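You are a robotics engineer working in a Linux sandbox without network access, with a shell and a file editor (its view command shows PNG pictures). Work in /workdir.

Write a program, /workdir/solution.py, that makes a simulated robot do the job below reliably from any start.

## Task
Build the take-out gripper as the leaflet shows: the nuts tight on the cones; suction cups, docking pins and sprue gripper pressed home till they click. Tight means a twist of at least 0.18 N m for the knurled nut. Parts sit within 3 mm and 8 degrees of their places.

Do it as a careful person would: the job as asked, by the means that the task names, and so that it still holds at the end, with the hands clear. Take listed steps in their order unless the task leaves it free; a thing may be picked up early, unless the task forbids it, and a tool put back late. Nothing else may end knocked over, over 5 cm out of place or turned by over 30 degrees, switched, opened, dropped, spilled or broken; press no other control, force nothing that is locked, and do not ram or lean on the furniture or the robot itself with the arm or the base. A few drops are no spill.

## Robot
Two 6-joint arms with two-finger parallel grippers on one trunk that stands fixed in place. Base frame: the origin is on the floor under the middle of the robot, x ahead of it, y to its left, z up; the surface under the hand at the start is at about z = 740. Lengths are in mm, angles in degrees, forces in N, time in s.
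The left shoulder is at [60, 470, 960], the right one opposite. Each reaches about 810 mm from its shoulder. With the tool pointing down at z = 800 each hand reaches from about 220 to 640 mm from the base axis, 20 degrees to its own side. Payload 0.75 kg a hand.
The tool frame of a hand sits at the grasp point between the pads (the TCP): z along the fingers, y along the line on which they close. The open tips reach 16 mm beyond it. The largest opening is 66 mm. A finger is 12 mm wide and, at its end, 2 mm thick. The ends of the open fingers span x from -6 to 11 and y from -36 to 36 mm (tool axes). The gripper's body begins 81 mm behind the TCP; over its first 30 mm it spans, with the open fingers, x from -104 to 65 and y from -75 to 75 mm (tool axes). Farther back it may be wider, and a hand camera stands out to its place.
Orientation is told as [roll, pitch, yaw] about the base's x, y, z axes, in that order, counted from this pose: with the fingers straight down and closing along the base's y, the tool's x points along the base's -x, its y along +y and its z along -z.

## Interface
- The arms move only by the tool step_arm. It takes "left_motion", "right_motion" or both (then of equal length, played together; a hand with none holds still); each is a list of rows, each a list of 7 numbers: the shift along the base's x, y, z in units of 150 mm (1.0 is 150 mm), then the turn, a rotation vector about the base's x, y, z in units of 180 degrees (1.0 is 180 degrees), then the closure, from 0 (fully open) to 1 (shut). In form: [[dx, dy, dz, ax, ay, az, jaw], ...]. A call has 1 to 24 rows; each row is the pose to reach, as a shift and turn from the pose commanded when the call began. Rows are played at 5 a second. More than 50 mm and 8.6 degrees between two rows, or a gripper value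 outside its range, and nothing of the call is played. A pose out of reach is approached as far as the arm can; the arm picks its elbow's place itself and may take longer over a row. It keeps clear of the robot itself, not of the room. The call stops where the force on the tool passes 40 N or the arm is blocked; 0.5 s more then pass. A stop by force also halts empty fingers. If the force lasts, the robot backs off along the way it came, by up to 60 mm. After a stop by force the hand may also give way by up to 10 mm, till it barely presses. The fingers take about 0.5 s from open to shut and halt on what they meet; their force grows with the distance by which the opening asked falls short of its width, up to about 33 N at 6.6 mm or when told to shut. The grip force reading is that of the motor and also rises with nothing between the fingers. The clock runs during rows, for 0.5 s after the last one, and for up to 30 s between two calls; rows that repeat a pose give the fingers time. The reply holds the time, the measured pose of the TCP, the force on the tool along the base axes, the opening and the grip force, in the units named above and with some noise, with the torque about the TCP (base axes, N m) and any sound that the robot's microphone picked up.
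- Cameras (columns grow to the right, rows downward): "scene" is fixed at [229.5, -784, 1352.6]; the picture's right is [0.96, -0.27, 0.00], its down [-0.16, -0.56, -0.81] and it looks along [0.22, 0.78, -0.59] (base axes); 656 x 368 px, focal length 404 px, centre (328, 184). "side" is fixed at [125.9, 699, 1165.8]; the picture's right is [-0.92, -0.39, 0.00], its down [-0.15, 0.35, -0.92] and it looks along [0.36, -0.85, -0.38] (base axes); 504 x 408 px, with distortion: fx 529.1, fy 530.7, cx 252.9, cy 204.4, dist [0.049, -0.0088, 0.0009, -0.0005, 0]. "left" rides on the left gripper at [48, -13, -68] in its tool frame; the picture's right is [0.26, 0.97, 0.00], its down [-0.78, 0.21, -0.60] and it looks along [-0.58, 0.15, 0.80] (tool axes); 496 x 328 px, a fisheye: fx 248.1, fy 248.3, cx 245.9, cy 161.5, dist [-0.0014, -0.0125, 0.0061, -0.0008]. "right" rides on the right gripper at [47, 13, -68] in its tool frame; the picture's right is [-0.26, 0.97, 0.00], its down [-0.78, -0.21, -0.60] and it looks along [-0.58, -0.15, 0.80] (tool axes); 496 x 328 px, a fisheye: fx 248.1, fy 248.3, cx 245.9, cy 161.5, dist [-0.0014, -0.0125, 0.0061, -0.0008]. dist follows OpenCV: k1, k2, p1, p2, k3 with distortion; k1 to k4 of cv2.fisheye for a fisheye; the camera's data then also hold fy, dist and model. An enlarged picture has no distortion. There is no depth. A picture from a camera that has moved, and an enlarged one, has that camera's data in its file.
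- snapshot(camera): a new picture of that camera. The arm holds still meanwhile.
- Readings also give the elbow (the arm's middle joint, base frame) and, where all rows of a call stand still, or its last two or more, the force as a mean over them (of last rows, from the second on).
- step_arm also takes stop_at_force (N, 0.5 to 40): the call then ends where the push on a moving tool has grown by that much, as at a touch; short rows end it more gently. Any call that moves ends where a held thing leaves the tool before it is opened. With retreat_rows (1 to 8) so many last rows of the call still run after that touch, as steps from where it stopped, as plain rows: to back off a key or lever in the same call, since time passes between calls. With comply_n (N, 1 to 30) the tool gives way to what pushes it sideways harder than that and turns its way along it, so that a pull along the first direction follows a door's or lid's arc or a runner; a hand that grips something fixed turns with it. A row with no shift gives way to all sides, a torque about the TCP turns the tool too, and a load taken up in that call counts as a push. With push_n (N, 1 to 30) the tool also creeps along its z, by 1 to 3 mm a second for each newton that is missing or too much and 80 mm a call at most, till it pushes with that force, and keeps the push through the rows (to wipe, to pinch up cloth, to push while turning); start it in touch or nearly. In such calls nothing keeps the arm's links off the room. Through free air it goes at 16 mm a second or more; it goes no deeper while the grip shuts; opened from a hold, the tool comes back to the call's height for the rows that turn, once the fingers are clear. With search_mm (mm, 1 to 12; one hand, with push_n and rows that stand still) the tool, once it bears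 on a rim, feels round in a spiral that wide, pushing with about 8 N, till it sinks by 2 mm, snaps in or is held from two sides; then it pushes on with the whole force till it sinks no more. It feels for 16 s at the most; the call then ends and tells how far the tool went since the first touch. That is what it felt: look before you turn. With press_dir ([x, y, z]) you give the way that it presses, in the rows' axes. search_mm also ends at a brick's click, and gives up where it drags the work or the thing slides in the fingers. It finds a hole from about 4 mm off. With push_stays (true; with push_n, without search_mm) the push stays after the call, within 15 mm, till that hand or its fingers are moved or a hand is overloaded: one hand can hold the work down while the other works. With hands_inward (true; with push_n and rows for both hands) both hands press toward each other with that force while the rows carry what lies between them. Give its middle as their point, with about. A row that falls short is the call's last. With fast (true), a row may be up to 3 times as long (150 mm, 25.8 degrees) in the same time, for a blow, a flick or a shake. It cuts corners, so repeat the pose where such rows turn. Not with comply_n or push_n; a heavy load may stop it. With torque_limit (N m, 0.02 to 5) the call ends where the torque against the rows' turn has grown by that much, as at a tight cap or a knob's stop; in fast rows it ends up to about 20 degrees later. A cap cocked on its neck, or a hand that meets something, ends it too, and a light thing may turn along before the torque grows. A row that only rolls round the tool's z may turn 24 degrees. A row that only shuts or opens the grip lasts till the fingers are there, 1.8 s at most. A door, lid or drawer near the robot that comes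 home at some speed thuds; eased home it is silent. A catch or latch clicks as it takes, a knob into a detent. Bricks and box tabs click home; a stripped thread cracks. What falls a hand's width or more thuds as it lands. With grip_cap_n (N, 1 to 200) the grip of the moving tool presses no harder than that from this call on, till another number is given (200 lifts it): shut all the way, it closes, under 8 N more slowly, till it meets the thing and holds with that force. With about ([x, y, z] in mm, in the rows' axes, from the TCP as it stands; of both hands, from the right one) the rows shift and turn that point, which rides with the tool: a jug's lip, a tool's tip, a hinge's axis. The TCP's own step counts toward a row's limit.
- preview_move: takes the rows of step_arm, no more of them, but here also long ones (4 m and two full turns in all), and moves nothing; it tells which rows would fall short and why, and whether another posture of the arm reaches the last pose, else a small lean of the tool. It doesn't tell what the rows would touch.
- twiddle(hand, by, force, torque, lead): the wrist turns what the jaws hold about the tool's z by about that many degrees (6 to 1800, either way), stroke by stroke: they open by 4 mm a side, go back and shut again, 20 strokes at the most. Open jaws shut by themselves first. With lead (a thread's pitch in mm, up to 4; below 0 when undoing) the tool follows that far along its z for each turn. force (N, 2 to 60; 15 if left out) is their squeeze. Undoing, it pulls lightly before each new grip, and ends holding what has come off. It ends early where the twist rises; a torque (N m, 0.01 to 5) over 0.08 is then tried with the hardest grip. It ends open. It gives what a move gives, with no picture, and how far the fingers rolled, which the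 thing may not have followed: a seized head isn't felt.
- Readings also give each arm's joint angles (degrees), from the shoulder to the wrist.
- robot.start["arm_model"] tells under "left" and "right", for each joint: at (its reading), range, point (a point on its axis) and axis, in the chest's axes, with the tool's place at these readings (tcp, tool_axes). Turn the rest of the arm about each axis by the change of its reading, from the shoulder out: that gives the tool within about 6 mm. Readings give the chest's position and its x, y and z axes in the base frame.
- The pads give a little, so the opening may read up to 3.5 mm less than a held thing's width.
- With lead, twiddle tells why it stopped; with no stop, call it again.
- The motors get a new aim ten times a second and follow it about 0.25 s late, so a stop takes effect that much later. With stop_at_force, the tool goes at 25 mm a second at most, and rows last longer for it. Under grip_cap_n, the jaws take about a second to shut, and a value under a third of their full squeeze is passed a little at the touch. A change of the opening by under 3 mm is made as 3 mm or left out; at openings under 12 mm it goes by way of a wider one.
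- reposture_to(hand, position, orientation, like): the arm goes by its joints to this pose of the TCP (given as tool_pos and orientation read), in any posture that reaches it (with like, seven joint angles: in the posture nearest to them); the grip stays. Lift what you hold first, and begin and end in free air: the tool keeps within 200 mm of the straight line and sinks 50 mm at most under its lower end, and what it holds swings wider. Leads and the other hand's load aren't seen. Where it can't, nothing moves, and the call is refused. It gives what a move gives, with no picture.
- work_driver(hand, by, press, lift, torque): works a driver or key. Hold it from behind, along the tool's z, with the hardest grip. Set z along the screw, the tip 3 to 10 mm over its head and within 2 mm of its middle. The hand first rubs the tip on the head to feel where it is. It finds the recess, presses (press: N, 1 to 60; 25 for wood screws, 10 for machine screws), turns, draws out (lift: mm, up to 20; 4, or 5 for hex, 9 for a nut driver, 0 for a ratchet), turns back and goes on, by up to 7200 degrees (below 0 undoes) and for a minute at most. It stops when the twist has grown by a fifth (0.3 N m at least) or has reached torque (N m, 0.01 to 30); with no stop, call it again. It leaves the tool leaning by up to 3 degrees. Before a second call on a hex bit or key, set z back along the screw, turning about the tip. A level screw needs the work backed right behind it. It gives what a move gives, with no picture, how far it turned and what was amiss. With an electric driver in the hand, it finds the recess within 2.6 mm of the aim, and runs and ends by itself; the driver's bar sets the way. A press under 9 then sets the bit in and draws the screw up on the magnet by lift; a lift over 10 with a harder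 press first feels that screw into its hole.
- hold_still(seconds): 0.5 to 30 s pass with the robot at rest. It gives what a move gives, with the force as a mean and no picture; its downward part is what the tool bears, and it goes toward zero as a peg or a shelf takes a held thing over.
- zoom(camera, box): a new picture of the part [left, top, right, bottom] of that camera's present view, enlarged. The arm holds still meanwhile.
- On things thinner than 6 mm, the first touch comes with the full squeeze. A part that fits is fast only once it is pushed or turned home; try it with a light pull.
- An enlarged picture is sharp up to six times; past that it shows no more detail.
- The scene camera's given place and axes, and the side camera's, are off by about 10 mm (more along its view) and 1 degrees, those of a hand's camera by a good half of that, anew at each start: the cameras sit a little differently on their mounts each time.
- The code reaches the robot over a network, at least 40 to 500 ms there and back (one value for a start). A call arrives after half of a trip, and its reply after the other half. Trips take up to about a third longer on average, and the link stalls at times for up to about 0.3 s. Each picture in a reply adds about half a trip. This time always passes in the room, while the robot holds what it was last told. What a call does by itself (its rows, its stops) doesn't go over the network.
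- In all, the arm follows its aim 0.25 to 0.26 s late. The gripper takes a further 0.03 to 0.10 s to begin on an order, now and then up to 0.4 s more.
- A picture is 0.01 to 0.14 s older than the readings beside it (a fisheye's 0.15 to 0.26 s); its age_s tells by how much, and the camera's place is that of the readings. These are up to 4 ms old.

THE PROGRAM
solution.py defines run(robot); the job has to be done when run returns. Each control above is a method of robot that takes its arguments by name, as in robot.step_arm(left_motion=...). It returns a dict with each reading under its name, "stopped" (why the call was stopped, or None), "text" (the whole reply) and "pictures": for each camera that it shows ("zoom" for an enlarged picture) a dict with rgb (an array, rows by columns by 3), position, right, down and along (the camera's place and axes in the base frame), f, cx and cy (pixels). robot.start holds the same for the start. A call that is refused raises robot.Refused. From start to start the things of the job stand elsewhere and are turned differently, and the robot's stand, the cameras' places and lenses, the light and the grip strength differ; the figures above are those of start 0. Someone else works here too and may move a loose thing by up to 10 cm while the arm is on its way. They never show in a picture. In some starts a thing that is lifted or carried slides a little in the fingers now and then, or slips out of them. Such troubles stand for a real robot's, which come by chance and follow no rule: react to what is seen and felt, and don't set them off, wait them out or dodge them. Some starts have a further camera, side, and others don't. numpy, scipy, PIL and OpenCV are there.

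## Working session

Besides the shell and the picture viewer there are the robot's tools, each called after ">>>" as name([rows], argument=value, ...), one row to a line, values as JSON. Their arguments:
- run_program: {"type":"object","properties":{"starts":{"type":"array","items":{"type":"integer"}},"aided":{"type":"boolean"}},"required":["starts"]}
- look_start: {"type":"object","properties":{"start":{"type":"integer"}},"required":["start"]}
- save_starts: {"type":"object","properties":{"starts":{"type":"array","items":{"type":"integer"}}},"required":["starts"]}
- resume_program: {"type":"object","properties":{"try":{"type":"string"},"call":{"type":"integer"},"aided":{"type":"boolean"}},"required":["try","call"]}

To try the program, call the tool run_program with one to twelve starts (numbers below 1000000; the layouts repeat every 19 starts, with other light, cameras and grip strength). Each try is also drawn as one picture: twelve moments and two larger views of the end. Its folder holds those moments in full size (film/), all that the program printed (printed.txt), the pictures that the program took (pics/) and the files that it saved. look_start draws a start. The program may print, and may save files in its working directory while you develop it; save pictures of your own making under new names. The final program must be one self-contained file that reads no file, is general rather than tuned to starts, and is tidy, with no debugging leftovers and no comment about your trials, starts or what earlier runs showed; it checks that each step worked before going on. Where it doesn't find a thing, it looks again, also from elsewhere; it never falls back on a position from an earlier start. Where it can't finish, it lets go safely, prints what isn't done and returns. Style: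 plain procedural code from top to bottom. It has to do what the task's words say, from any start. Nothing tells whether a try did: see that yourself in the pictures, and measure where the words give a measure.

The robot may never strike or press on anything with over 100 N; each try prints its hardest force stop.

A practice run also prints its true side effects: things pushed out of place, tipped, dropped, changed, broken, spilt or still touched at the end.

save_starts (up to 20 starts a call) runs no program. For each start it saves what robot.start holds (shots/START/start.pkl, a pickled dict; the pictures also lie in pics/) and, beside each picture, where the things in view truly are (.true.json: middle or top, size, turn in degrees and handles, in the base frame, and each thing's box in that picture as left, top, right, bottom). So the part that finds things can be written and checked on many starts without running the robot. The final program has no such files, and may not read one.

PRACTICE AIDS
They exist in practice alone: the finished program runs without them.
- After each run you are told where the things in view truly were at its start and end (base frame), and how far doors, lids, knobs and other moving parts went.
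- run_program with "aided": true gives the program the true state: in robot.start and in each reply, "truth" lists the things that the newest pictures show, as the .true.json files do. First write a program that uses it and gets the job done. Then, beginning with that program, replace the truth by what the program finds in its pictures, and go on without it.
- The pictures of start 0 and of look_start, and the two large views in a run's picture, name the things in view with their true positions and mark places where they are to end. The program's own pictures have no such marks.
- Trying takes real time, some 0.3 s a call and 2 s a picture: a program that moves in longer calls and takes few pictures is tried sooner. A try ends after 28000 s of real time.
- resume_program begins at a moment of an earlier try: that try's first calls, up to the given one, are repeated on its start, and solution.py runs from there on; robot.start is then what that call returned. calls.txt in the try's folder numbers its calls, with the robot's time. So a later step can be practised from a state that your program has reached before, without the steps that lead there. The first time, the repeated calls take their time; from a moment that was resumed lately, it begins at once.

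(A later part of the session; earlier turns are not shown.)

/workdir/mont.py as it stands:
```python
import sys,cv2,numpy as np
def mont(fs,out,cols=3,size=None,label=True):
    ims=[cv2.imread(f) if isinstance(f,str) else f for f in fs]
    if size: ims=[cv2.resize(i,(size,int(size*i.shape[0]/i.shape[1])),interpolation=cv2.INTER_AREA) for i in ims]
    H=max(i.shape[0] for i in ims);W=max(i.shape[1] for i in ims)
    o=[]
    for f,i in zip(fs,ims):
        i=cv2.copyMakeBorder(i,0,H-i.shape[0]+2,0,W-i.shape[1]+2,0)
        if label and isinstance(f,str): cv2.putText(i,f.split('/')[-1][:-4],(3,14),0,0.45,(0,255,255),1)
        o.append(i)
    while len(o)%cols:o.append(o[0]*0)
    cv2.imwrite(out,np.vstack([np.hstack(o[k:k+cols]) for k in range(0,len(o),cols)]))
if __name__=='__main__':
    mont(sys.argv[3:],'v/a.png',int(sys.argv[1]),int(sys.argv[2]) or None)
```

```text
truly, at the start (base frame, mm): stand-off cone middle [412.0, 290.0, 751.0], turned 104.0 degrees; stand-off cone middle [392.0, -89.0, 751.0], turned 42.0 degrees; stand-off cone middle [659.0, 273.0, 751.0], turned 78.0 degrees; stand-off cone middle [614.0, 63.0, 751.0], turned -69.0 degrees; knurled nut middle [401.0, 201.0, 747.0], turned -132.0 degrees; suction cup middle [461.0, -209.0, 753.0], turned 97.0 degrees; knurled nut middle [416.0, 44.0, 747.0], turned 92.0 degrees; suction cup middle [484.0, -371.0, 753.0], turned 27.0 degrees; knurled nut middle [347.0, -8.0, 747.0], turned -147.0 degrees; suction cup middle [320.0, -113.0, 753.0], turned 120.0 degrees; knurled nut middle [564.0, 158.0, 747.0], turned 67.0 degrees; suction cup middle [618.0, -141.0, 753.0], turned 150.0 degrees; docking pin middle [370.0, -140.0, 786.0], turned -90.0 degrees; docking pin middle [370.0, -200.0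, 786.0], turned -90.0 degrees; sprue gripper middle [641.0, -278.0, 780.0], turned 104.0 degrees
truly, at the end (base frame, mm): stand-off cone middle [412.0, 290.0, 751.0], turned 104.0 degrees; stand-off cone middle [392.0, -89.0, 751.0], turned 42.0 degrees; stand-off cone middle [659.0, 273.0, 751.0], turned 78.0 degrees; stand-off cone middle [614.0, 63.0, 751.0], turned -69.0 degrees; knurled nut middle [401.0, 201.0, 747.0], turned -132.0 degrees; suction cup middle [461.0, -209.0, 753.0], turned 97.0 degrees; knurled nut middle [416.0, 44.0, 747.0], turned 92.0 degrees; suction cup middle [484.0, -371.0, 753.0], turned 27.0 degrees; knurled nut middle [347.0, -8.0, 747.0], turned -147.0 degrees; suction cup middle [320.0, -113.0, 753.0], turned 120.0 degrees; knurled nut middle [564.0, 158.0, 747.0], turned 67.0 degrees; suction cup middle [618.0, -141.0, 753.0], turned 150.0 degrees; docking pin middle [370.0, -140.0, 786.0], turned -90.0 degrees; docking pin middle [370.0, -200.0, 786.0], turned -90.0 degrees; sprue gripper middle [641.0, -278.0, 780.0], turned 104.0 degrees
right first True (264, 328) [509.07 -54.63 789.97   0.03]
right 0 True (264, 297) [509.05 -54.47 790.     0.02] [-0.35 -0.02  0.51  2.9  -0.07  1.4 ] [-0.79  0.13 -0.29] [ 0.   -0.   -0.01] [-0.13 -0.07 -0.08]
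right 1 True (247, 313) [499.89 -54.38 790.25   0.01] [-0.22  0.45  0.52  2.71 -0.06  1.89] [ 5.89  5.65 -1.36] [ 0.   -0.   -0.55] [ 0.05 -0.06 -0.12]
right 2 True (291, 319) [497.72 -55.3  790.49   0.01] [-0.28 -0.21  0.7   2.75  0.24  1.72] [6.48 6.73 1.64] [ 0.   -0.   -1.11] [ 0.01 -0.06 -0.27]
right 3 True (271, 309) [499.26 -53.46 789.74   0.01] [-0.26 -0.05 -0.02  2.79  0.33  1.75] [6.18 6.68 2.29] [ 0.   -0.    0.59] [ 0.07 -0.03 -0.07]
right 4 True (268, 313) [499.42 -53.1  789.84   0.01] [-0.25  0.07 -0.15  2.78  0.38  1.78] [5.97 6.79 1.79] [ 0.   -0.    0.37] [ 0.07  0.09 -0.13]
left first True (287, 330) [503.88 -57.83 789.8    0.  ]
left 0 True (250, 294) [509.16 -63.99 789.68  -0.01] [ 0.49 -0.15 -0.07 -0.85 -1.04  1.03] [ 0.73 -2.21 -3.53] [-0.12  0.49  0.51] [-0.25  0.15 -0.29]
left 1 True (261, 282) [507.68 -62.16 789.55  -0.01] [ 0.13  0.1   0.21 -0.92 -1.74  0.55] [ 4.    1.26 -6.27] [-0.13  0.34  0.86] [ 0.01 -0.01  0.  ]
left 2 True (244, 263) [507.6  -63.44 789.77  -0.01] [-0.07  0.29 -0.02 -1.02 -1.95  0.37] [ 3.2   2.01 -8.89] [-0.14  1.53  0.38] [ 0.    0.25 -0.26]
left 3 True (223, 272) [507.85 -63.66 789.7   -0.01] [-0.06  0.3  -0.04 -1.02 -1.96  0.42] [ 3.18  2.07 -8.62] [-0.15  1.51  0.6 ] [ 0.    0.05 -0.04]
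left 4 True (264, 294) [507.6  -63.47 789.6   -0.01] [-0.08  0.17  0.01 -1.04 -1.98  0.38] [ 3.38  2.15 -8.07] [-0.14  1.58  0.88] [-0.   -0.02 -0.02]
checkpoint cal after call 44

start 23: the program ran to its end; ended at 76 s after 44 calls; force stops 0; side effects: none; picture: runs/010_start23/film.png
truly, at the start (base frame, mm): stand-off cone middle [458.0, 188.0, 751.0], turned 76.0 degrees; stand-off cone middle [264.0, 92.0, 751.0], turned -52.0 degrees; stand-off cone middle [381.0, 213.0, 751.0], turned -10.0 degrees; stand-off cone middle [600.0, 186.0, 751.0], turned -89.0 degrees; knurled nut middle [357.0, 131.0, 747.0], turned 118.0 degrees; suction cup middle [356.0, -15.0, 753.0], turned 0.0 degrees; knurled nut middle [298.0, -3.0, 747.0], turned -54.0 degrees; suction cup middle [462.0, -386.0, 753.0], turned -97.0 degrees; knurled nut middle [412.0, 78.0, 747.0], turned -115.0 degrees; suction cup middle [534.0, -254.0, 753.0], turned 87.0 degrees; knurled nut middle [571.0, 4.0, 747.0], turned -172.0 degrees; suction cup middle [376.0, -338.0, 753.0], turned 142.0 degrees; docking pin middle [320.0, -140.0, 786.0], turned -90.0 degrees; docking pin middle [320.0, -200.0, 786.0], turned -90.0 degrees; sprue gripper middle [472.0, -292.0, 780.0], turned -98.0 degrees
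truly, at the end (base frame, mm): stand-off cone middle [458.0, 188.0, 751.0], turned 76.0 degrees; stand-off cone middle [264.0, 92.0, 751.0], turned -52.0 degrees; stand-off cone middle [381.0, 213.0, 751.0], turned -10.0 degrees; stand-off cone middle [600.0, 186.0, 751.0], turned -89.0 degrees; knurled nut middle [357.0, 131.0, 747.0], turned 118.0 degrees; suction cup middle [356.0, -15.0, 753.0], turned 0.0 degrees; knurled nut middle [298.0, -3.0, 747.0], turned -54.0 degrees; suction cup middle [462.0, -386.0, 753.0], turned -97.0 degrees; knurled nut middle [412.0, 78.0, 747.0], turned -115.0 degrees; suction cup middle [534.0, -254.0, 753.0], turned 87.0 degrees; knurled nut middle [571.0, 4.0, 747.0], turned -172.0 degrees; suction cup middle [376.0, -338.0, 753.0], turned 142.0 degrees; docking pin middle [320.0, -140.0, 786.0], turned -90.0 degrees; docking pin middle [320.0, -200.0, 786.0], turned -90.0 degrees; sprue gripper middle [472.0, -292.0, 780.0], turned -98.0 degrees
right first True (286, 326) [456.36 -66.51 790.04   0.01]
right 0 True (261, 287) [455.52 -64.84 790.09  -0.  ] [ 0.   -0.01  0.06 -2.08 -0.06  1.39] [-3.54  1.03  1.31] [ 0.   -0.   -0.21] [ 0.02 -0.01  0.07]
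right 1 True (249, 294) [455.12 -66.37 789.9   -0.01] [ 0.22  0.04  0.53 -2.14 -0.35  2.07] [-4.49 -1.49 -0.53] [ 0.   -0.    0.22] [0.21 0.09 0.39]
right 2 True (276, 293) [456.12 -67.41 790.04  -0.  ] [ 0.09  0.12  0.57 -2.19 -0.18  1.67] [-4.26 -2.25 -0.16] [-0.    0.   -0.08] [-0.22 -0.19 -0.55]
right 3 True (227, 267) [456.5  -66.91 789.94  -0.  ] [ 0.08 -0.24  0.36 -2.16 -0.17  1.61] [-4.28 -2.33  0.04] [-0.   -0.    0.14] [ 0.12 -0.24 -0.18]
right 4 True (282, 316) [456.24 -66.75 789.71  -0.  ] [ 0.08 -0.16  0.4  -2.16 -0.18  1.62] [-3.97 -2.09  0.2 ] [-0.   -0.    0.65] [0.01 0.27 0.32]
left first True (274, 312) [452.7  -61.94 789.44   0.  ]
left 0 True (263, 301) [455.18 -64.93 789.47  -0.  ] [ 0.07  0.34 -0.44 -0.46 -0.51 -2.74] [-2.7  -4.14 -3.  ] [ 0.02 -0.64  0.6 ] [-0.15  0.24 -0.22]
left 1 True (289, 313) [455.64 -64.37 789.26  -0.  ] [-0.18  0.9  -0.82 -0.35 -0.24 -2.85] [-1.43 -0.61 -4.19] [-0.   -1.44  1.11] [ 0.04 -0.   -0.18]
left 2 True (265, 284) [456.28 -64.39 789.24  -0.  ] [-0.07  0.54 -0.66 -0.4  -0.29 -2.62] [-1.56 -0.31 -3.98] [-0.   -1.96  1.08] [-0.12  0.24 -0.69]
left 3 True (214, 252) [456.39 -64.24 789.41  -0.  ] [-0.04  0.52 -0.56 -0.4  -0.31 -2.56] [-1.55 -0.27 -4.23] [-0.   -2.21  0.56] [ 0.03  0.06 -0.11]
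left 4 True (277, 312) [456.42 -64.17 789.26  -0.  ] [-0.03  0.58 -0.48 -0.42 -0.35 -2.54] [-1.35 -0.23 -3.81] [-0.   -2.27  0.97] [-0.09  0.01  0.3 ]
checkpoint cal after call 44

start 24: the program ran to its end; ended at 92 s after 44 calls; force stops 0; side effects: none; picture: runs/010_start24/film.png
truly, at the start (base frame, mm): stand-off cone middle [474.0, 215.0, 751.0], turned 16.0 degrees; stand-off cone middle [424.0, 317.0, 751.0], turned -24.0 degrees; stand-off cone middle [353.0, 241.0, 751.0], turned 56.0 degrees; stand-off cone middle [331.0, 22.0, 751.0], turned 104.0 degrees; knurled nut middle [295.0, 93.0, 747.0], turned 128.0 degrees; suction cup middle [469.0, -330.0, 753.0], turned -94.0 degrees; knurled nut middle [383.0, 144.0, 747.0], turned 13.0 degrees; suction cup middle [519.0, -321.0, 753.0], turned -108.0 degrees; knurled nut middle [547.0, 173.0, 747.0], turned 74.0 degrees; suction cup middle [495.0, -162.0, 753.0], turned 79.0 degrees; knurled nut middle [594.0, 88.0, 747.0], turned -180.0 degrees; suction cup middle [565.0, -38.0, 753.0], turned 126.0 degrees; docking pin middle [320.0, -90.0, 786.0], turned -90.0 degrees; docking pin middle [320.0, -150.0, 786.0], turned -90.0 degrees; sprue gripper middle [352.0, -251.0, 780.0], turned -70.0 degrees; leaflet middle [748.0, 36.0, 873.0], turned -92.0 degrees
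truly, at the end (base frame, mm): stand-off cone middle [474.0, 215.0, 751.0], turned 16.0 degrees; stand-off cone middle [424.0, 317.0, 751.0], turned -24.0 degrees; stand-off cone middle [353.0, 241.0, 751.0], turned 56.0 degrees; stand-off cone middle [331.0, 22.0, 751.0], turned 104.0 degrees; knurled nut middle [295.0, 93.0, 747.0], turned 128.0 degrees; suction cup middle [469.0, -330.0, 753.0], turned -94.0 degrees; knurled nut middle [383.0, 144.0, 747.0], turned 13.0 degrees; suction cup middle [519.0, -321.0, 753.0], turned -108.0 degrees; knurled nut middle [547.0, 173.0, 747.0], turned 74.0 degrees; suction cup middle [495.0, -162.0, 753.0], turned 79.0 degrees; knurled nut middle [594.0, 88.0, 747.0], turned -180.0 degrees; suction cup middle [565.0, -38.0, 753.0], turned 126.0 degrees; docking pin middle [320.0, -90.0, 786.0], turned -90.0 degrees; docking pin middle [320.0, -150.0, 786.0], turned -90.0 degrees; sprue gripper middle [352.0, -251.0, 780.0], turned -70.0 degrees
right first True (276, 310) [452.21 -17.77 789.96  -0.02]
right 0 True (253, 284) [454.94 -19.75 790.11  -0.02] [ 0.35  0.15 -0.43 -4.85  0.84 -0.56] [ 0.09 -1.12  1.51] [-0.    0.   -0.25] [-0.02  0.05 -0.01]
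right 1 True (213, 268) [458.53 -25.85 790.04  -0.02] [ 0.36 -0.19  1.04 -5.13  0.17 -0.56] [-1.71 -7.37  0.79] [-0.    0.   -0.08] [0.08 0.12 0.22]
right 2 True (270, 293) [459.86 -25.29 790.66  -0.01] [ 0.33 -0.01  0.96 -5.06  0.19 -0.69] [-2.45 -8.45 -1.22] [-0.   -0.   -1.48] [-0.14 -0.33 -0.85]
right 3 True (227, 281) [461.33 -23.26 790.01  -0.01] [ 0.32  0.04  0.25 -5.01  0.28 -0.73] [-2.74 -8.6  -0.62] [ 0.   -0.   -0.03] [ 0.19 -0.29 -0.2 ]
right 4 True (278, 307) [460.9  -23.19 789.77  -0.01] [ 0.33  0.14  0.3  -5.03  0.32 -0.7 ] [-2.33 -8.24 -0.69] [-0.   -0.    0.51] [0.05 0.47 0.25]
left first True (288, 327) [449.37 -13.13 789.77   0.01]
left 0 True (280, 319) [448.56 -12.84 789.84   0.01] [ 0.45 -0.21  0.89 -3.   -1.06 -0.66] [-5.37 -0.04 -1.05] [ 0.23  0.16 -0.12] [ 0.01 -0.05  0.09]
left 1 True (243, 282) [454.37 -16.64 789.76  -0.  ] [ 0.53  0.65 -0.69 -2.85  0.19  0.15] [-9.54  2.48  0.53] [ 0.15 -0.8  -0.03] [ 0.04 -0.   -0.11]
left 2 True (276, 294) [453.98 -15.99 789.51   0.  ] [ 0.58  0.59 -0.64 -2.85  0.23  0.14] [-9.11  1.78  1.25] [ 0.16 -1.04  0.66] [ 0.12 -0.24  0.43]
left 3 True (195, 235) [454.1  -15.88 789.49  -0.  ] [ 0.58  0.26 -0.51 -2.81  0.17  0.14] [-9.09  1.69  1.51] [ 0.15 -1.21  0.69] [-0.39 -0.33  0.03]
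left 4 True (279, 316) [453.92 -15.77 789.61   0.  ] [ 0.56  0.08 -0.49 -2.82  0.18  0.11] [-9.1   1.77  1.73] [ 0.16 -1.21  0.34] [ 0.01  0.1  -0.24]
checkpoint cal after call 44

start 25: the program ran to its end; ended at 69 s after 42 calls; force stops 0; side effects: none; picture: runs/010_start25/film.png
truly, at the start (base frame, mm): stand-off cone middle [360.0, 166.0, 751.0], turned 100.0 degrees; stand-off cone middle [457.0, -206.0, 751.0], turned 0.0 degrees; stand-off cone middle [206.0, 59.0, 751.0], turned 174.0 degrees; stand-off cone middle [457.0, -67.0, 751.0], turned 150.0 degrees; knurled nut middle [294.0, 247.0, 747.0], turned -146.0 degrees; suction cup middle [454.0, -425.0, 753.0], turned -175.0 degrees; knurled nut middle [471.0, 167.0, 747.0], turned -77.0 degrees; suction cup middle [312.0, -384.0, 753.0], turned 54.0 degrees; knurled nut middle [222.0, -35.0, 747.0], turned 8.0 degrees; suction cup middle [304.0, 26.0, 753.0], turned -1.0 degrees; knurled nut middle [222.0, 183.0, 747.0], turned -5.0 degrees; suction cup middle [273.0, -228.0, 753.0], turned 1.0 degrees; docking pin middle [220.0, -190.0, 786.0], turned -90.0 degrees; docking pin middle [220.0, -250.0, 786.0], turned -90.0 degrees; sprue gripper middle [371.0, -272.0, 780.0], turned -79.0 degrees; leaflet middle [641.0, -153.0, 873.0], turned -95.0 degrees
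truly, at the end (base frame, mm): stand-off cone middle [360.0, 166.0, 751.0], turned 100.0 degrees; stand-off cone middle [457.0, -206.0, 751.0], turned 0.0 degrees; stand-off cone middle [206.0, 59.0, 751.0], turned 174.0 degrees; stand-off cone middle [457.0, -67.0, 751.0], turned 150.0 degrees; knurled nut middle [294.0, 247.0, 747.0], turned -146.0 degrees; suction cup middle [454.0, -425.0, 753.0], turned -175.0 degrees; knurled nut middle [471.0, 167.0, 747.0], turned -77.0 degrees; suction cup middle [312.0, -384.0, 753.0], turned 54.0 degrees; knurled nut middle [222.0, -35.0, 747.0], turned 8.0 degrees; suction cup middle [304.0, 26.0, 753.0], turned -1.0 degrees; knurled nut middle [222.0, 183.0, 747.0], turned -5.0 degrees; suction cup middle [273.0, -228.0, 753.0], turned 1.0 degrees; docking pin middle [220.0, -190.0, 786.0], turned -90.0 degrees; docking pin middle [220.0, -250.0, 786.0], turned -90.0 degrees; sprue gripper middle [371.0, -272.0, 780.0], turned -79.0 degrees
right first True (284, 323) [ 361.8  -111.68  790.05    0.02]
right 0 True (278, 317) [ 358.19 -113.77  790.25    0.  ] [-0.03  0.25 -0.49 -1.25 -0.12  1.47] [ 2.45 -1.45  2.59] [ 0.   -0.   -0.57] [-0.08 -0.07 -0.1 ]
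right 1 True (268, 310) [ 360.75 -113.94  790.08   -0.  ] [ 0.01  0.26 -0.42 -1.23 -0.49  1.61] [ 0.39 -4.09  1.42] [-0.    0.   -0.17] [0.11 0.09 0.37]
right 2 True (279, 304) [ 359.31 -114.23  790.03   -0.  ] [ 0.1  -0.08 -0.23 -1.25 -0.53  1.91] [ 0.76 -3.43  2.3 ] [ 0.   -0.   -0.07] [ 0.02  0.04 -0.18]
unreachable view right [ 359.31 -114.23  790.03] 0 35 0 170
right 4 True (277, 312) [ 359.12 -113.63  790.05   -0.01] [ 0.18  0.11 -0.35 -1.29 -0.49  2.18] [ 0.66 -3.13  1.99] [ 0.   -0.   -0.11] [-0.17  0.24 -0.04]
left first True (280, 328) [ 353.   -109.93  790.29    0.01]
left 0 True (269, 304) [ 356.34 -111.84  790.33   -0.  ] [ 0.47  0.32  0.16 -1.53 -0.13  3.42] [3.01 3.18 4.51] [ 0.09  0.21 -0.7 ] [-0.14  0.1  -0.17]
left 1 True (281, 311) [ 356.27 -111.76  790.37   -0.  ] [ 0.49  0.5  -0.02 -1.66 -0.02  3.43] [3.27 3.41 4.27] [ 0.09  0.18 -0.82] [0.02 0.   0.05]
left 2 True (290, 314) [ 356.02 -110.84  790.12    0.  ] [ 0.63 -0.06  0.14 -1.68  0.13  3.5 ] [3.72 2.41 7.43] [ 0.11 -0.27 -0.25] [ 0.03  0.07 -0.34]
left 3 True (251, 301) [ 355.98 -110.98  790.04    0.  ] [ 0.63 -0.16  0.12 -1.7   0.12  3.49] [3.65 2.44 7.5 ] [ 0.11 -0.11  0.02] [0.15 0.1  0.05]
left 4 True (252, 281) [ 355.78 -110.99  790.03    0.  ] [ 0.62 -0.15  0.13 -1.73  0.11  3.46] [3.68 2.35 7.68] [0.12 0.02 0.09] [0.14 0.25 0.11]
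checkpoint cal after call 42

start 26: the program ran to its end; ended at 79 s after 44 calls; force stops 0; side effects: none; picture: runs/010_start26/film.png
truly, at the start (base frame, mm): stand-off cone middle [577.0, 242.0, 751.0], turned 127.0 degrees; stand-off cone middle [710.0, 383.0, 751.0], turned 117.0 degrees; stand-off cone middle [494.0, 273.0, 751.0], turned -32.0 degrees; stand-off cone middle [643.0, 139.0, 751.0], turned -12.0 degrees; knurled nut middle [457.0, 333.0, 747.0], turned 162.0 degrees; suction cup middle [625.0, -125.0, 753.0], turned 62.0 degrees; knurled nut middle [519.0, 365.0, 747.0], turned -180.0 degrees; suction cup middle [530.0, -81.0, 753.0], turned -85.0 degrees; knurled nut middle [551.0, 477.0, 747.0], turned -177.0 degrees; suction cup middle [571.0, -256.0, 753.0], turned 21.0 degrees; knurled nut middle [368.0, 10.0, 747.0], turned -72.0 degrees; suction cup middle [473.0, -179.0, 753.0], turned 98.0 degrees; docking pin middle [420.0, 10.0, 786.0], turned -90.0 degrees; docking pin middle [420.0, -50.0, 786.0], turned -90.0 degrees; sprue gripper middle [594.0, -59.0, 780.0], turned -167.0 degrees
truly, at the end (base frame, mm): stand-off cone middle [577.0, 242.0, 751.0], turned 127.0 degrees; stand-off cone middle [710.0, 383.0, 751.0], turned 117.0 degrees; stand-off cone middle [494.0, 273.0, 751.0], turned -32.0 degrees; stand-off cone middle [643.0, 139.0, 751.0], turned -12.0 degrees; knurled nut middle [457.0, 333.0, 747.0], turned 162.0 degrees; suction cup middle [625.0, -125.0, 753.0], turned 62.0 degrees; knurled nut middle [519.0, 365.0, 747.0], turned -180.0 degrees; suction cup middle [530.0, -81.0, 753.0], turned -85.0 degrees; knurled nut middle [551.0, 477.0, 747.0], turned -177.0 degrees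; suction cup middle [571.0, -256.0, 753.0], turned 21.0 degrees; knurled nut middle [368.0, 10.0, 747.0], turned -72.0 degrees; suction cup middle [473.0, -179.0, 753.0], turned 98.0 degrees; docking pin middle [420.0, 10.0, 786.0], turned -90.0 degrees; docking pin middle [420.0, -50.0, 786.0], turned -90.0 degrees; sprue gripper middle [594.0, -59.0, 780.0], turned -167.0 degrees
right first True (270, 297) [555.04  77.66 789.74   0.  ]
right 0 True (248, 279) [558.67  86.59 789.38   0.  ] [-0.09  0.1   0.07 -2.09  1.66 -0.1 ] [ 0.7   2.53 -7.51] [ 0.   -0.    1.41] [-0.29 -0.1  -0.54]
right 1 True (194, 239) [554.94  83.54 789.52  -0.  ] [ 0.06  0.38  0.   -2.08  1.61  0.35] [ 5.9   2.76 -7.45] [ 0.   -0.    1.08] [-0.12 -0.04 -0.5 ]
right 2 True (216, 245) [554.94  84.33 789.52  -0.  ] [ 0.05  0.27 -0.39 -2.04  1.81  0.3 ] [ 6.    3.2  -5.64] [ 0.   -0.    1.08] [-0.1  -0.12 -0.79]
right 3 True (225, 257) [555.26  84.74 789.36  -0.  ] [ 0.09  0.55 -0.57 -2.07  1.86  0.4 ] [ 6.27  3.37 -4.67] [-0.    0.    1.43] [-0.17 -0.02 -0.35]
right 4 True (206, 258) [555.47  83.78 789.32  -0.  ] [ 0.05  0.61 -0.44 -2.15  1.91  0.3 ] [ 6.69  2.93 -4.41] [-0.    0.    1.52] [-0.33  0.47  0.19]
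left first True (267, 326) [549.19  90.07 789.24   0.01]
left 0 True (246, 306) [551.65  88.16 789.25   0.  ] [-1.54  0.14  0.18  4.24 -0.86 -0.67] [-2.44 -5.55 -0.9 ] [-0.09 -0.79  0.08] [-0.29 -0.11 -0.09]
left 1 True (267, 298) [554.19  86.99 788.98   0.  ] [-1.9   0.58  0.17  4.46 -0.96 -0.71] [-4.67 -0.9  -2.54] [-0.15 -1.63  0.69] [ 0.03 -0.06 -0.05]
left 2 True (244, 265) [556.24  87.1  789.19  -0.  ] [-1.64  0.81 -0.12  4.42 -0.7  -0.23] [-4.84 -0.14 -3.87] [-0.15 -3.39 -0.15] [-0.31  0.1  -1.03]
left 3 True (241, 282) [557.14  86.63 789.04  -0.01] [-1.59  0.63 -0.29  4.37 -0.7  -0.09] [-5.02  0.   -3.71] [-0.16 -3.65  0.21] [ 0.01  0.14 -0.14]
left 4 True (272, 300) [557.22  87.22 788.66  -0.01] [-1.49  0.58  0.06  4.35 -0.8   0.01] [-4.39  0.09 -2.61] [-0.15 -4.17  1.19] [-0.34 -0.06  0.85]
checkpoint cal after call 44

start 27: the program ran to its end; ended at 85 s after 44 calls; force stops 0; side effects: none; picture: runs/010_start27/film.png
truly, at the start (base frame, mm): stand-off cone middle [490.0, 152.0, 751.0], turned 1.0 degrees; stand-off cone middle [580.0, 208.0, 751.0], turned 108.0 degrees; stand-off cone middle [547.0, -39.0, 751.0], turned 152.0 degrees; stand-off cone middle [478.0, 59.0, 751.0], turned -4.0 degrees; knurled nut middle [332.0, 171.0, 747.0], turned 75.0 degrees; suction cup middle [570.0, -292.0, 753.0], turned -53.0 degrees; knurled nut middle [360.0, -38.0, 747.0], turned 35.0 degrees; suction cup middle [395.0, -362.0, 753.0], turned 84.0 degrees; knurled nut middle [407.0, 131.0, 747.0], turned -70.0 degrees; suction cup middle [514.0, -248.0, 753.0], turned 105.0 degrees; knurled nut middle [299.0, -110.0, 747.0], turned 45.0 degrees; suction cup middle [414.0, -308.0, 753.0], turned -146.0 degrees; docking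 pin middle [320.0, -190.0, 786.0], turned -90.0 degrees; docking pin middle [320.0, -250.0, 786.0], turned -90.0 degrees; sprue gripper middle [373.0, -102.0, 780.0], turned -147.0 degrees
truly, at the end (base frame, mm): stand-off cone middle [490.0, 152.0, 751.0], turned 1.0 degrees; stand-off cone middle [580.0, 208.0, 751.0], turned 108.0 degrees; stand-off cone middle [547.0, -39.0, 751.0], turned 152.0 degrees; stand-off cone middle [478.0, 59.0, 751.0], turned -4.0 degrees; knurled nut middle [332.0, 171.0, 747.0], turned 75.0 degrees; suction cup middle [570.0, -292.0, 753.0], turned -53.0 degrees; knurled nut middle [360.0, -38.0, 747.0], turned 35.0 degrees; suction cup middle [395.0, -362.0, 753.0], turned 84.0 degrees; knurled nut middle [407.0, 131.0, 747.0], turned -70.0 degrees; suction cup middle [514.0, -248.0, 753.0], turned 105.0 degrees; knurled nut middle [299.0, -110.0, 747.0], turned 45.0 degrees; suction cup middle [414.0, -308.0, 753.0], turned -146.0 degrees; docking pin middle [320.0, -190.0, 786.0], turned -90.0 degrees; docking pin middle [320.0, -250.0, 786.0], turned -90.0 degrees; sprue gripper middle [373.0, -102.0, 780.0], turned -147.0 degrees
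right first True (276, 326) [ 457.66 -105.98  790.08    0.01]
right 0 True (251, 287) [ 459.34 -105.14  790.12    0.02] [-0.34 -0.36  0.29  2.32 -1.35  0.14] [-1.94  0.24  0.31] [-0.    0.   -0.27] [-0.23 -0.05 -0.1 ]
right 1 True (262, 315) [ 455.92 -104.62  790.09    0.01] [-0.22 -0.3   0.36  2.4  -1.65  0.56] [ 0.4   1.74 -1.92] [ 0.   -0.   -0.21] [ 0.04 -0.02  0.07]
right 2 True (290, 308) [ 453.59 -105.96  790.13    0.01] [-0.2  -0.73  0.79  2.43 -1.67  0.61] [ 1.32  2.51 -0.88] [ 0.  -0.  -0.3] [ 0.01  0.15 -0.16]
right 3 True (253, 291) [ 454.31 -105.71  789.8     0.01] [-0.22 -0.42  0.57  2.41 -1.64  0.56] [1.48 2.4  0.05] [-0.    0.    0.44] [ 0.    0.19 -0.12]
right 4 True (270, 309) [ 453.67 -105.9   789.61    0.01] [-0.19 -0.5   0.7   2.43 -1.66  0.64] [1.83 2.57 0.43] [ 0.   -0.    0.88] [0.12 0.1  0.21]
left first True (302, 329) [ 448.59 -100.66  789.58    0.02]
left 0 True (284, 315) [ 451.42 -103.88  789.72    0.01] [-0.31  0.14  0.56  0.96  0.07  1.26] [-1.66  0.29  1.15] [ 0.02  0.31 -0.29] [-0.4   0.13 -0.42]
left 1 True (264, 282) [ 455.57 -108.88  789.88    0.  ] [-0.34  0.89 -0.97  0.99  0.71  1.9 ] [-5.68  2.13  2.04] [-0.07  0.82 -0.71] [-0.08  0.05 -0.16]
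left 2 True (247, 262) [ 455.22 -108.37  789.79    0.  ] [-0.31  0.66 -0.61  1.03  0.59  1.89] [-5.68  1.75  3.34] [-0.06  0.71 -0.44] [ 0.08 -0.11  0.39]
left 3 True (228, 263) [ 455.35 -108.61  789.73    0.  ] [-0.33  0.41 -0.41  1.06  0.5   1.89] [-5.88  1.65  3.53] [-0.06  0.81 -0.25] [-0.29 -0.07  0.08]
left 4 True (268, 287) [ 455.03 -108.06  789.54    0.  ] [-0.36  0.11 -0.28  1.05  0.48  1.84] [-5.28  1.83  4.71] [-0.06  0.67  0.28] [-0.11 -0.21 -0.06]
checkpoint cal after call 44

start 28: the program ran to its end; ended at 76 s after 44 calls; force stops 0; side effects: none; picture: runs/010_start28/film.png
truly, at the start (base frame, mm): stand-off cone middle [398.0, 73.0, 751.0], turned -40.0 degrees; stand-off cone middle [346.0, 161.0, 751.0], turned 7.0 degrees; stand-off cone middle [423.0, 359.0, 751.0], turned 72.0 degrees; stand-off cone middle [478.0, 189.0, 751.0], turned -124.0 degrees; knurled nut middle [597.0, -109.0, 747.0], turned -126.0 degrees; suction cup middle [351.0, -72.0, 753.0], turned 30.0 degrees; knurled nut middle [419.0, 135.0, 747.0], turned -11.0 degrees; suction cup middle [477.0, -398.0, 753.0], turned 16.0 degrees; knurled nut middle [408.0, 209.0, 747.0], turned -37.0 degrees; suction cup middle [467.0, -246.0, 753.0], turned -136.0 degrees; knurled nut middle [592.0, 101.0, 747.0], turned -130.0 degrees; suction cup middle [587.0, -193.0, 753.0], turned -101.0 degrees; docking pin middle [370.0, -140.0, 786.0], turned -90.0 degrees; docking pin middle [370.0, -200.0, 786.0], turned -90.0 degrees; sprue gripper middle [328.0, 62.0, 780.0], turned -106.0 degrees; leaflet middle [781.0, -162.0, 873.0], turned -81.0 degrees
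truly, at the end (base frame, mm): stand-off cone middle [398.0, 73.0, 751.0], turned -40.0 degrees; stand-off cone middle [346.0, 161.0, 751.0], turned 7.0 degrees; stand-off cone middle [423.0, 359.0, 751.0], turned 72.0 degrees; stand-off cone middle [478.0, 189.0, 751.0], turned -124.0 degrees; knurled nut middle [597.0, -109.0, 747.0], turned -126.0 degrees; suction cup middle [351.0, -72.0, 753.0], turned 30.0 degrees; knurled nut middle [419.0, 135.0, 747.0], turned -11.0 degrees; suction cup middle [477.0, -398.0, 753.0], turned 16.0 degrees; knurled nut middle [408.0, 209.0, 747.0], turned -37.0 degrees; suction cup middle [467.0, -246.0, 753.0], turned -136.0 degrees; knurled nut middle [592.0, 101.0, 747.0], turned -130.0 degrees; suction cup middle [587.0, -193.0, 753.0], turned -101.0 degrees; docking pin middle [370.0, -140.0, 786.0], turned -90.0 degrees; docking pin middle [370.0, -200.0, 786.0], turned -90.0 degrees; sprue gripper middle [328.0, 62.0, 780.0], turned -106.0 degrees
right first True (251, 276) [499.98 -44.02 790.03   0.04]
right 0 True (270, 293) [499.09 -45.41 790.36   0.02] [-0.44 -0.2   1.08  4.07 -0.99  2.39] [-4.81 -1.63  2.72] [-0.    0.   -0.81] [-0.3  -0.09 -0.07]
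right 1 True (251, 291) [499.66 -54.57 790.35   0.02] [-0.43  0.15  0.85  3.49 -0.58  2.36] [ 1.8  -6.71  2.62] [-0.   -0.   -0.78] [-0.17  0.   -0.85]
right 2 True (270, 283) [499.29 -52.64 790.57   0.02] [-0.34 -0.25  0.91  3.74 -0.9   2.59] [ 0.72 -6.67  0.75] [-0.   -0.   -1.29] [ 0.1  -0.13 -0.29]
right 3 True (263, 285) [501.09 -50.95 789.83   0.02] [-0.34  0.03  0.17  3.74 -0.78  2.58] [ 0.44 -6.81  1.49] [-0.   -0.    0.38] [ 0.01  0.03 -0.09]
right 4 True (273, 314) [500.81 -50.95 790.09   0.01] [-0.32 -0.16  0.13  3.76 -0.74  2.63] [ 0.37 -6.73  1.39] [ 0.  -0.  -0.2] [ 0.16 -0.05 -0.31]
left first True (289, 316) [503.27 -53.22 790.05   0.01]
left 0 True (294, 321) [500.36 -50.63 790.5    0.02] [-0.28  0.5   0.4   2.77  1.45 -3.75] [-4.8   6.67  8.81] [-0.02  0.09 -1.2 ] [-0.37  0.26 -0.61]
left 1 True (283, 303) [504.72 -54.49 790.44   0.  ] [-0.43  1.45 -0.7   3.04  2.06 -3.24] [-9.05  9.85  7.94] [-0.1  -0.48 -1.11] [ 0.05 -0.07  0.06]
left 2 True (237, 253) [505.3  -54.37 789.97   0.  ] [-0.18  0.85 -0.71  3.05  2.28 -2.92] [-9.04  9.11 13.25] [-0.09 -1.08  0.19] [-0.05  0.61 -1.12]
left 3 True (215, 246) [505.69 -54.62 789.95   0.  ] [-0.14  0.92 -0.73  3.04  2.29 -2.82] [-8.98  9.34 13.57] [-0.09 -1.23  0.23] [ 0.18  0.24 -0.16]
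left 4 True (268, 292) [505.48 -54.01 789.62   0.  ] [-0.1   0.91 -0.48  3.06  2.26 -2.83] [-8.25  9.3  14.37] [-0.08 -1.53  1.17] [ 0.11 -0.28  0.26]
checkpoint cal after call 44

start 29: the program ran to its end; ended at 74 s after 44 calls; force stops 0; side effects: none; picture: runs/010_start29/film.png
truly, at the start (base frame, mm): stand-off cone middle [277.0, 316.0, 751.0], turned -45.0 degrees; stand-off cone middle [283.0, 205.0, 751.0], turned -106.0 degrees; stand-off cone middle [375.0, 267.0, 751.0], turned -99.0 degrees; stand-off cone middle [263.0, 133.0, 751.0], turned 142.0 degrees; knurled nut middle [430.0, 172.0, 747.0], turned 158.0 degrees; suction cup middle [397.0, -183.0, 753.0], turned -32.0 degrees; knurled nut middle [470.0, -8.0, 747.0], turned -168.0 degrees; suction cup middle [236.0, -360.0, 753.0], turned 75.0 degrees; knurled nut middle [204.0, -36.0, 747.0], turned -51.0 degrees; suction cup middle [352.0, -261.0, 753.0], turned 160.0 degrees; knurled nut middle [458.0, 42.0, 747.0], turned -130.0 degrees; suction cup middle [473.0, -114.0, 753.0], turned -31.0 degrees; docking pin middle [220.0, -90.0, 786.0], turned -90.0 degrees; docking pin middle [220.0, -150.0, 786.0], turned -90.0 degrees; sprue gripper middle [207.0, 20.0, 780.0], turned -160.0 degrees; leaflet middle [639.0, 46.0, 873.0], turned -82.0 degrees
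truly, at the end (base frame, mm): stand-off cone middle [277.0, 316.0, 751.0], turned -45.0 degrees; stand-off cone middle [283.0, 205.0, 751.0], turned -106.0 degrees; stand-off cone middle [375.0, 267.0, 751.0], turned -99.0 degrees; stand-off cone middle [263.0, 133.0, 751.0], turned 142.0 degrees; knurled nut middle [430.0, 172.0, 747.0], turned 158.0 degrees; suction cup middle [397.0, -183.0, 753.0], turned -32.0 degrees; knurled nut middle [470.0, -8.0, 747.0], turned -168.0 degrees; suction cup middle [236.0, -360.0, 753.0], turned 75.0 degrees; knurled nut middle [204.0, -36.0, 747.0], turned -51.0 degrees; suction cup middle [352.0, -261.0, 753.0], turned 160.0 degrees; knurled nut middle [458.0, 42.0, 747.0], turned -130.0 degrees; suction cup middle [473.0, -114.0, 753.0], turned -31.0 degrees; docking pin middle [220.0, -90.0, 786.0], turned -90.0 degrees; docking pin middle [220.0, -150.0, 786.0], turned -90.0 degrees; sprue gripper middle [207.0, 20.0, 780.0], turned -160.0 degrees
right first True (277, 314) [365.61 -15.3  790.17   0.01]
right 0 True (269, 302) [366.6  -19.61 790.32   0.01] [-0.19  1.02 -0.85 -4.04 -0.92  0.05] [-0.1  -1.85  3.41] [-0.    0.   -0.72] [0.14 0.2  0.11]
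right 1 True (253, 294) [369.22 -18.48 790.26  -0.01] [ 0.3   0.37 -0.24 -4.09 -1.74  1.63] [-3.99 -5.93  4.  ] [-0.    0.   -0.58] [-0.07  0.13  0.29]
right 2 True (283, 301) [367.92 -19.13 790.28  -0.01] [ 0.32  0.06  0.03 -4.07 -1.68  1.7 ] [-3.65 -5.47  5.28] [ 0.   -0.   -0.64] [-0.02 -0.1  -0.23]
right 3 True (253, 277) [368.11 -19.43 790.15  -0.01] [ 0.32 -0.12  0.04 -4.11 -1.69  1.69] [-3.38 -5.57  5.98] [-0.    0.   -0.34] [-0.15  0.07 -0.17]
right 4 True (267, 306) [368.05 -19.58 790.03  -0.01] [ 0.31 -0.1   0.07 -4.11 -1.67  1.65] [-3.11 -5.59  6.18] [-0.   -0.   -0.07] [-0.26  0.14  0.39]
left first True (288, 324) [360.4  -14.87 790.11   0.  ]
left 0 True (276, 303) [362.98 -16.52 790.    -0.  ] [ 2.04  0.06 -0.47 -6.86 -1.88 -0.12] [-3.72  4.94 -0.68] [0.25 0.15 0.13] [0.   0.01 0.15]
left 1 True (246, 289) [363.35 -17.09 790.01  -0.  ] [ 2.28  0.07 -0.47 -7.02 -1.66  0.12] [-4.99  3.13  0.64] [0.27 0.42 0.15] [0.01 0.06 0.05]
left 2 True (269, 286) [361.96 -16.01 789.77  -0.  ] [ 2.25 -0.25  0.03 -7.01 -1.85 -0.04] [-4.67  2.55  1.82] [0.29 0.32 0.85] [ 0.09 -0.05  0.28]
left 3 True (229, 266) [361.37 -15.69 789.84   0.  ] [ 2.2  -0.36  0.16 -7.   -1.87 -0.13] [-4.56  2.47  1.72] [0.29 0.36 0.63] [ 0.06  0.09 -0.01]
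left 4 True (254, 286) [360.7  -15.92 790.06   0.  ] [ 2.12 -0.34  0.04 -7.05 -1.84 -0.26] [-4.91  2.11  1.24] [0.29 0.9  0.07] [ 0.65  0.53 -0.29]
checkpoint cal after call 44

start 30: the program ran to its end; ended at 74 s after 44 calls; force stops 0; side effects: none; picture: runs/010_start30/film.png
truly, at the start (base frame, mm): stand-off cone middle [454.0, 183.0, 751.0], turned -74.0 degrees; stand-off cone middle [505.0, 267.0, 751.0], turned -165.0 degrees; stand-off cone middle [399.0, 258.0, 751.0], turned -99.0 degrees; stand-off cone middle [553.0, 173.0, 751.0], turned 130.0 degrees; knurled nut middle [369.0, 92.0, 747.0], turned -124.0 degrees; suction cup middle [460.0, -149.0, 753.0], turned -97.0 degrees; knurled nut middle [334.0, -20.0, 747.0], turned -70.0 degrees; suction cup middle [567.0, -163.0, 753.0], turned 16.0 degrees; knurled nut middle [608.0, 35.0, 747.0], turned 6.0 degrees; suction cup middle [518.0, -274.0, 753.0], turned 46.0 degrees; knurled nut middle [392.0, 188.0, 747.0], turned -7.0 degrees; suction cup middle [457.0, -331.0, 753.0], turned -69.0 degrees; docking pin middle [370.0, -90.0, 786.0], turned -90.0 degrees; docking pin middle [370.0, -150.0, 786.0], turned -90.0 degrees; sprue gripper middle [532.0, -335.0, 780.0], turned 169.0 degrees
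truly, at the end (base frame, mm): stand-off cone middle [454.0, 183.0, 751.0], turned -74.0 degrees; stand-off cone middle [505.0, 267.0, 751.0], turned -165.0 degrees; stand-off cone middle [399.0, 258.0, 751.0], turned -99.0 degrees; stand-off cone middle [553.0, 173.0, 751.0], turned 130.0 degrees; knurled nut middle [369.0, 92.0, 747.0], turned -124.0 degrees; suction cup middle [460.0, -149.0, 753.0], turned -97.0 degrees; knurled nut middle [334.0, -20.0, 747.0], turned -70.0 degrees; suction cup middle [567.0, -163.0, 753.0], turned 16.0 degrees; knurled nut middle [608.0, 35.0, 747.0], turned 6.0 degrees; suction cup middle [518.0, -274.0, 753.0], turned 46.0 degrees; knurled nut middle [392.0, 188.0, 747.0], turned -7.0 degrees; suction cup middle [457.0, -331.0, 753.0], turned -69.0 degrees; docking pin middle [370.0, -90.0, 786.0], turned -90.0 degrees; docking pin middle [370.0, -150.0, 786.0], turned -90.0 degrees; sprue gripper middle [532.0, -335.0, 780.0], turned 169.0 degrees
right first True (266, 315) [491.54  -4.8  789.86   0.01]
right 0 True (257, 280) [494.75  -1.63 789.9    0.01] [-0.23 -0.12  0.65  3.58  0.85  0.12] [-2.16  1.28 -2.35] [-0.    0.    0.23] [-0.48 -0.06 -0.27]
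right 1 True (263, 312) [495.53  -0.03 789.97   0.01] [-0.24 -0.01  0.31  3.59  0.99  0.09] [-3.23  1.92 -1.78] [ 0.   -0.    0.07] [-0.02 -0.01 -0.01]
right 2 True (278, 290) [495.72  -0.09 789.96   0.01] [-0.26  0.2  -0.03  3.58  1.24  0.05] [-3.14  2.05 -1.61] [-0.    0.    0.09] [0.03 0.09 0.18]
right 3 True (221, 242) [495.99  -0.23 790.01   0.01] [-0.27 -0.18  0.05  3.55  1.22  0.01] [-3.16  1.99 -1.35] [-0.    0.   -0.03] [-0.15 -0.01 -0.08]
right 4 True (268, 310) [495.63  -0.12 790.27   0.01] [-0.25 -0.38  0.02  3.58  1.25  0.06] [-3.18  2.19 -1.36] [ 0.   -0.   -0.62] [ 0.19 -0.05 -0.27]
left first True (272, 310) [495.96  -1.12 790.27   0.01]
left 0 True (251, 293) [499.38  -4.6  790.18   0.  ] [ 0.41 -0.4   1.29 -0.72  1.02  2.72] [ 0.43  0.43 -3.37] [-0.02  0.92  0.4 ] [-0.17  0.08 -0.09]
left 1 True (306, 331) [499.71  -5.74 790.3    0.  ] [ 0.46 -0.68  1.4  -0.65  0.79  2.77] [-0.85 -1.39 -2.62] [-0.02  1.65  0.15] [-0.04 -0.01  0.07]
left 2 True (277, 292) [499.75  -6.62 790.4    0.  ] [ 0.35 -0.5   1.12 -0.64  0.81  2.65] [-1.24 -1.08 -2.71] [-0.03  2.42 -0.06] [-0.08  0.14 -0.3 ]
left 3 True (235, 265) [499.98  -7.47 789.81   0.  ] [ 0.28 -0.12  0.61 -0.67  0.93  2.59] [-1.22 -1.09 -1.76] [-0.04  3.08  1.75] [ 0.09 -0.03  0.08]
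left 4 True (272, 310) [499.96  -7.4  789.58   0.  ] [ 0.27 -0.08  0.67 -0.68  0.87  2.6 ] [-1.01 -0.98 -1.17] [-0.04  3.06  2.43] [-0.05  0.05  0.19]
checkpoint cal after call 44
```

```bash
cd /workdir; ls runs/010_start19/pics | grep zoom.png | tr '\n' ' '; python3 mont.py 4 400 $(ls runs/010_start19/pics/*zoom.png | sed -n '1p;7,11p;17,20p') $(ls runs/010_start28/pics/*zoom.png | sed -n '1p;11p')
```

```text
006_zoom.png 009_zoom.png 011_zoom.png 014_zoom.png 016_zoom.png 019_zoom.png 022_zoom.png 024_zoom.png 027_zoom.png 029_zoom.png 033_zoom.png 035_zoom.png 038_zoom.png 041_zoom.png 043_zoom.png 046_zoom.png 049_zoom.png 051_zoom.png 054_zoom.png 056_zoom.png 
```

View /workdir/v/a.png

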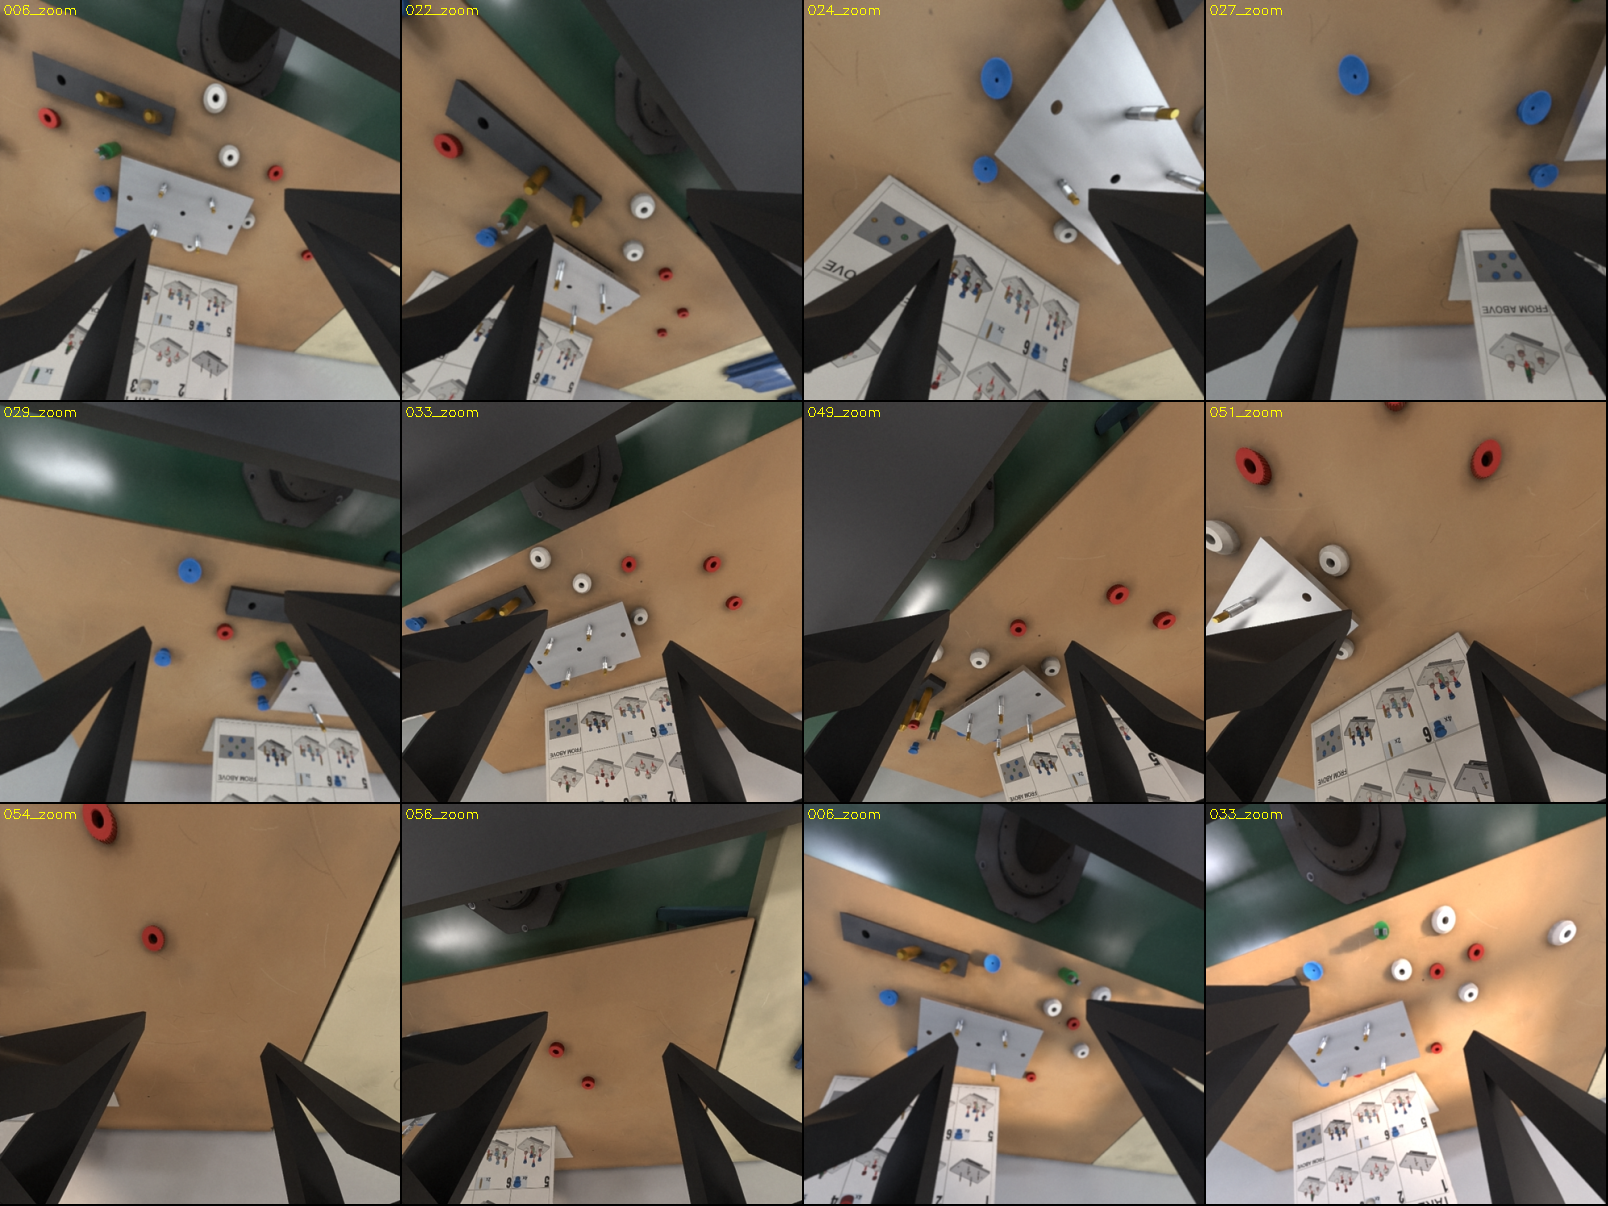

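```bash
cd /workdir; python3 - <<'E'
import cv2,numpy as np
from mont import mont
def crop(f,x0,y0,x1,y1,g=1.):
    im=cv2.imread(f)[y0:y1,x0:x1]; im=(255*(im/255.)**g).astype(np.uint8)
    return cv2.resize(im,(500,500),interpolation=cv2.INTER_CUBIC)
R='runs/009_start10/pics/'; Q='runs/008_start10/pics/'
mont([crop(R+'341_zoom.png',0,0,496,496,.6),crop(R+'350_zoom.png',130,110,390,370,.6),crop(R+'359_zoom.png',130,110,390,370,.6),crop(R+'373_zoom.png',0,0,496,496,.7),
      crop(Q+'199_zoom.png',0,0,496,496,.7),crop(Q+'239_zoom.png',0,0,496,496,.7),crop(Q+'232_zoom.png',0,0,496,496,.7),crop(Q+'297_zoom.png',0,0,496,496,.7),crop(Q+'301_zoom.png',0,0,496,496,.7)],'v/a.png',3)
E
```

```text
(no output)
```

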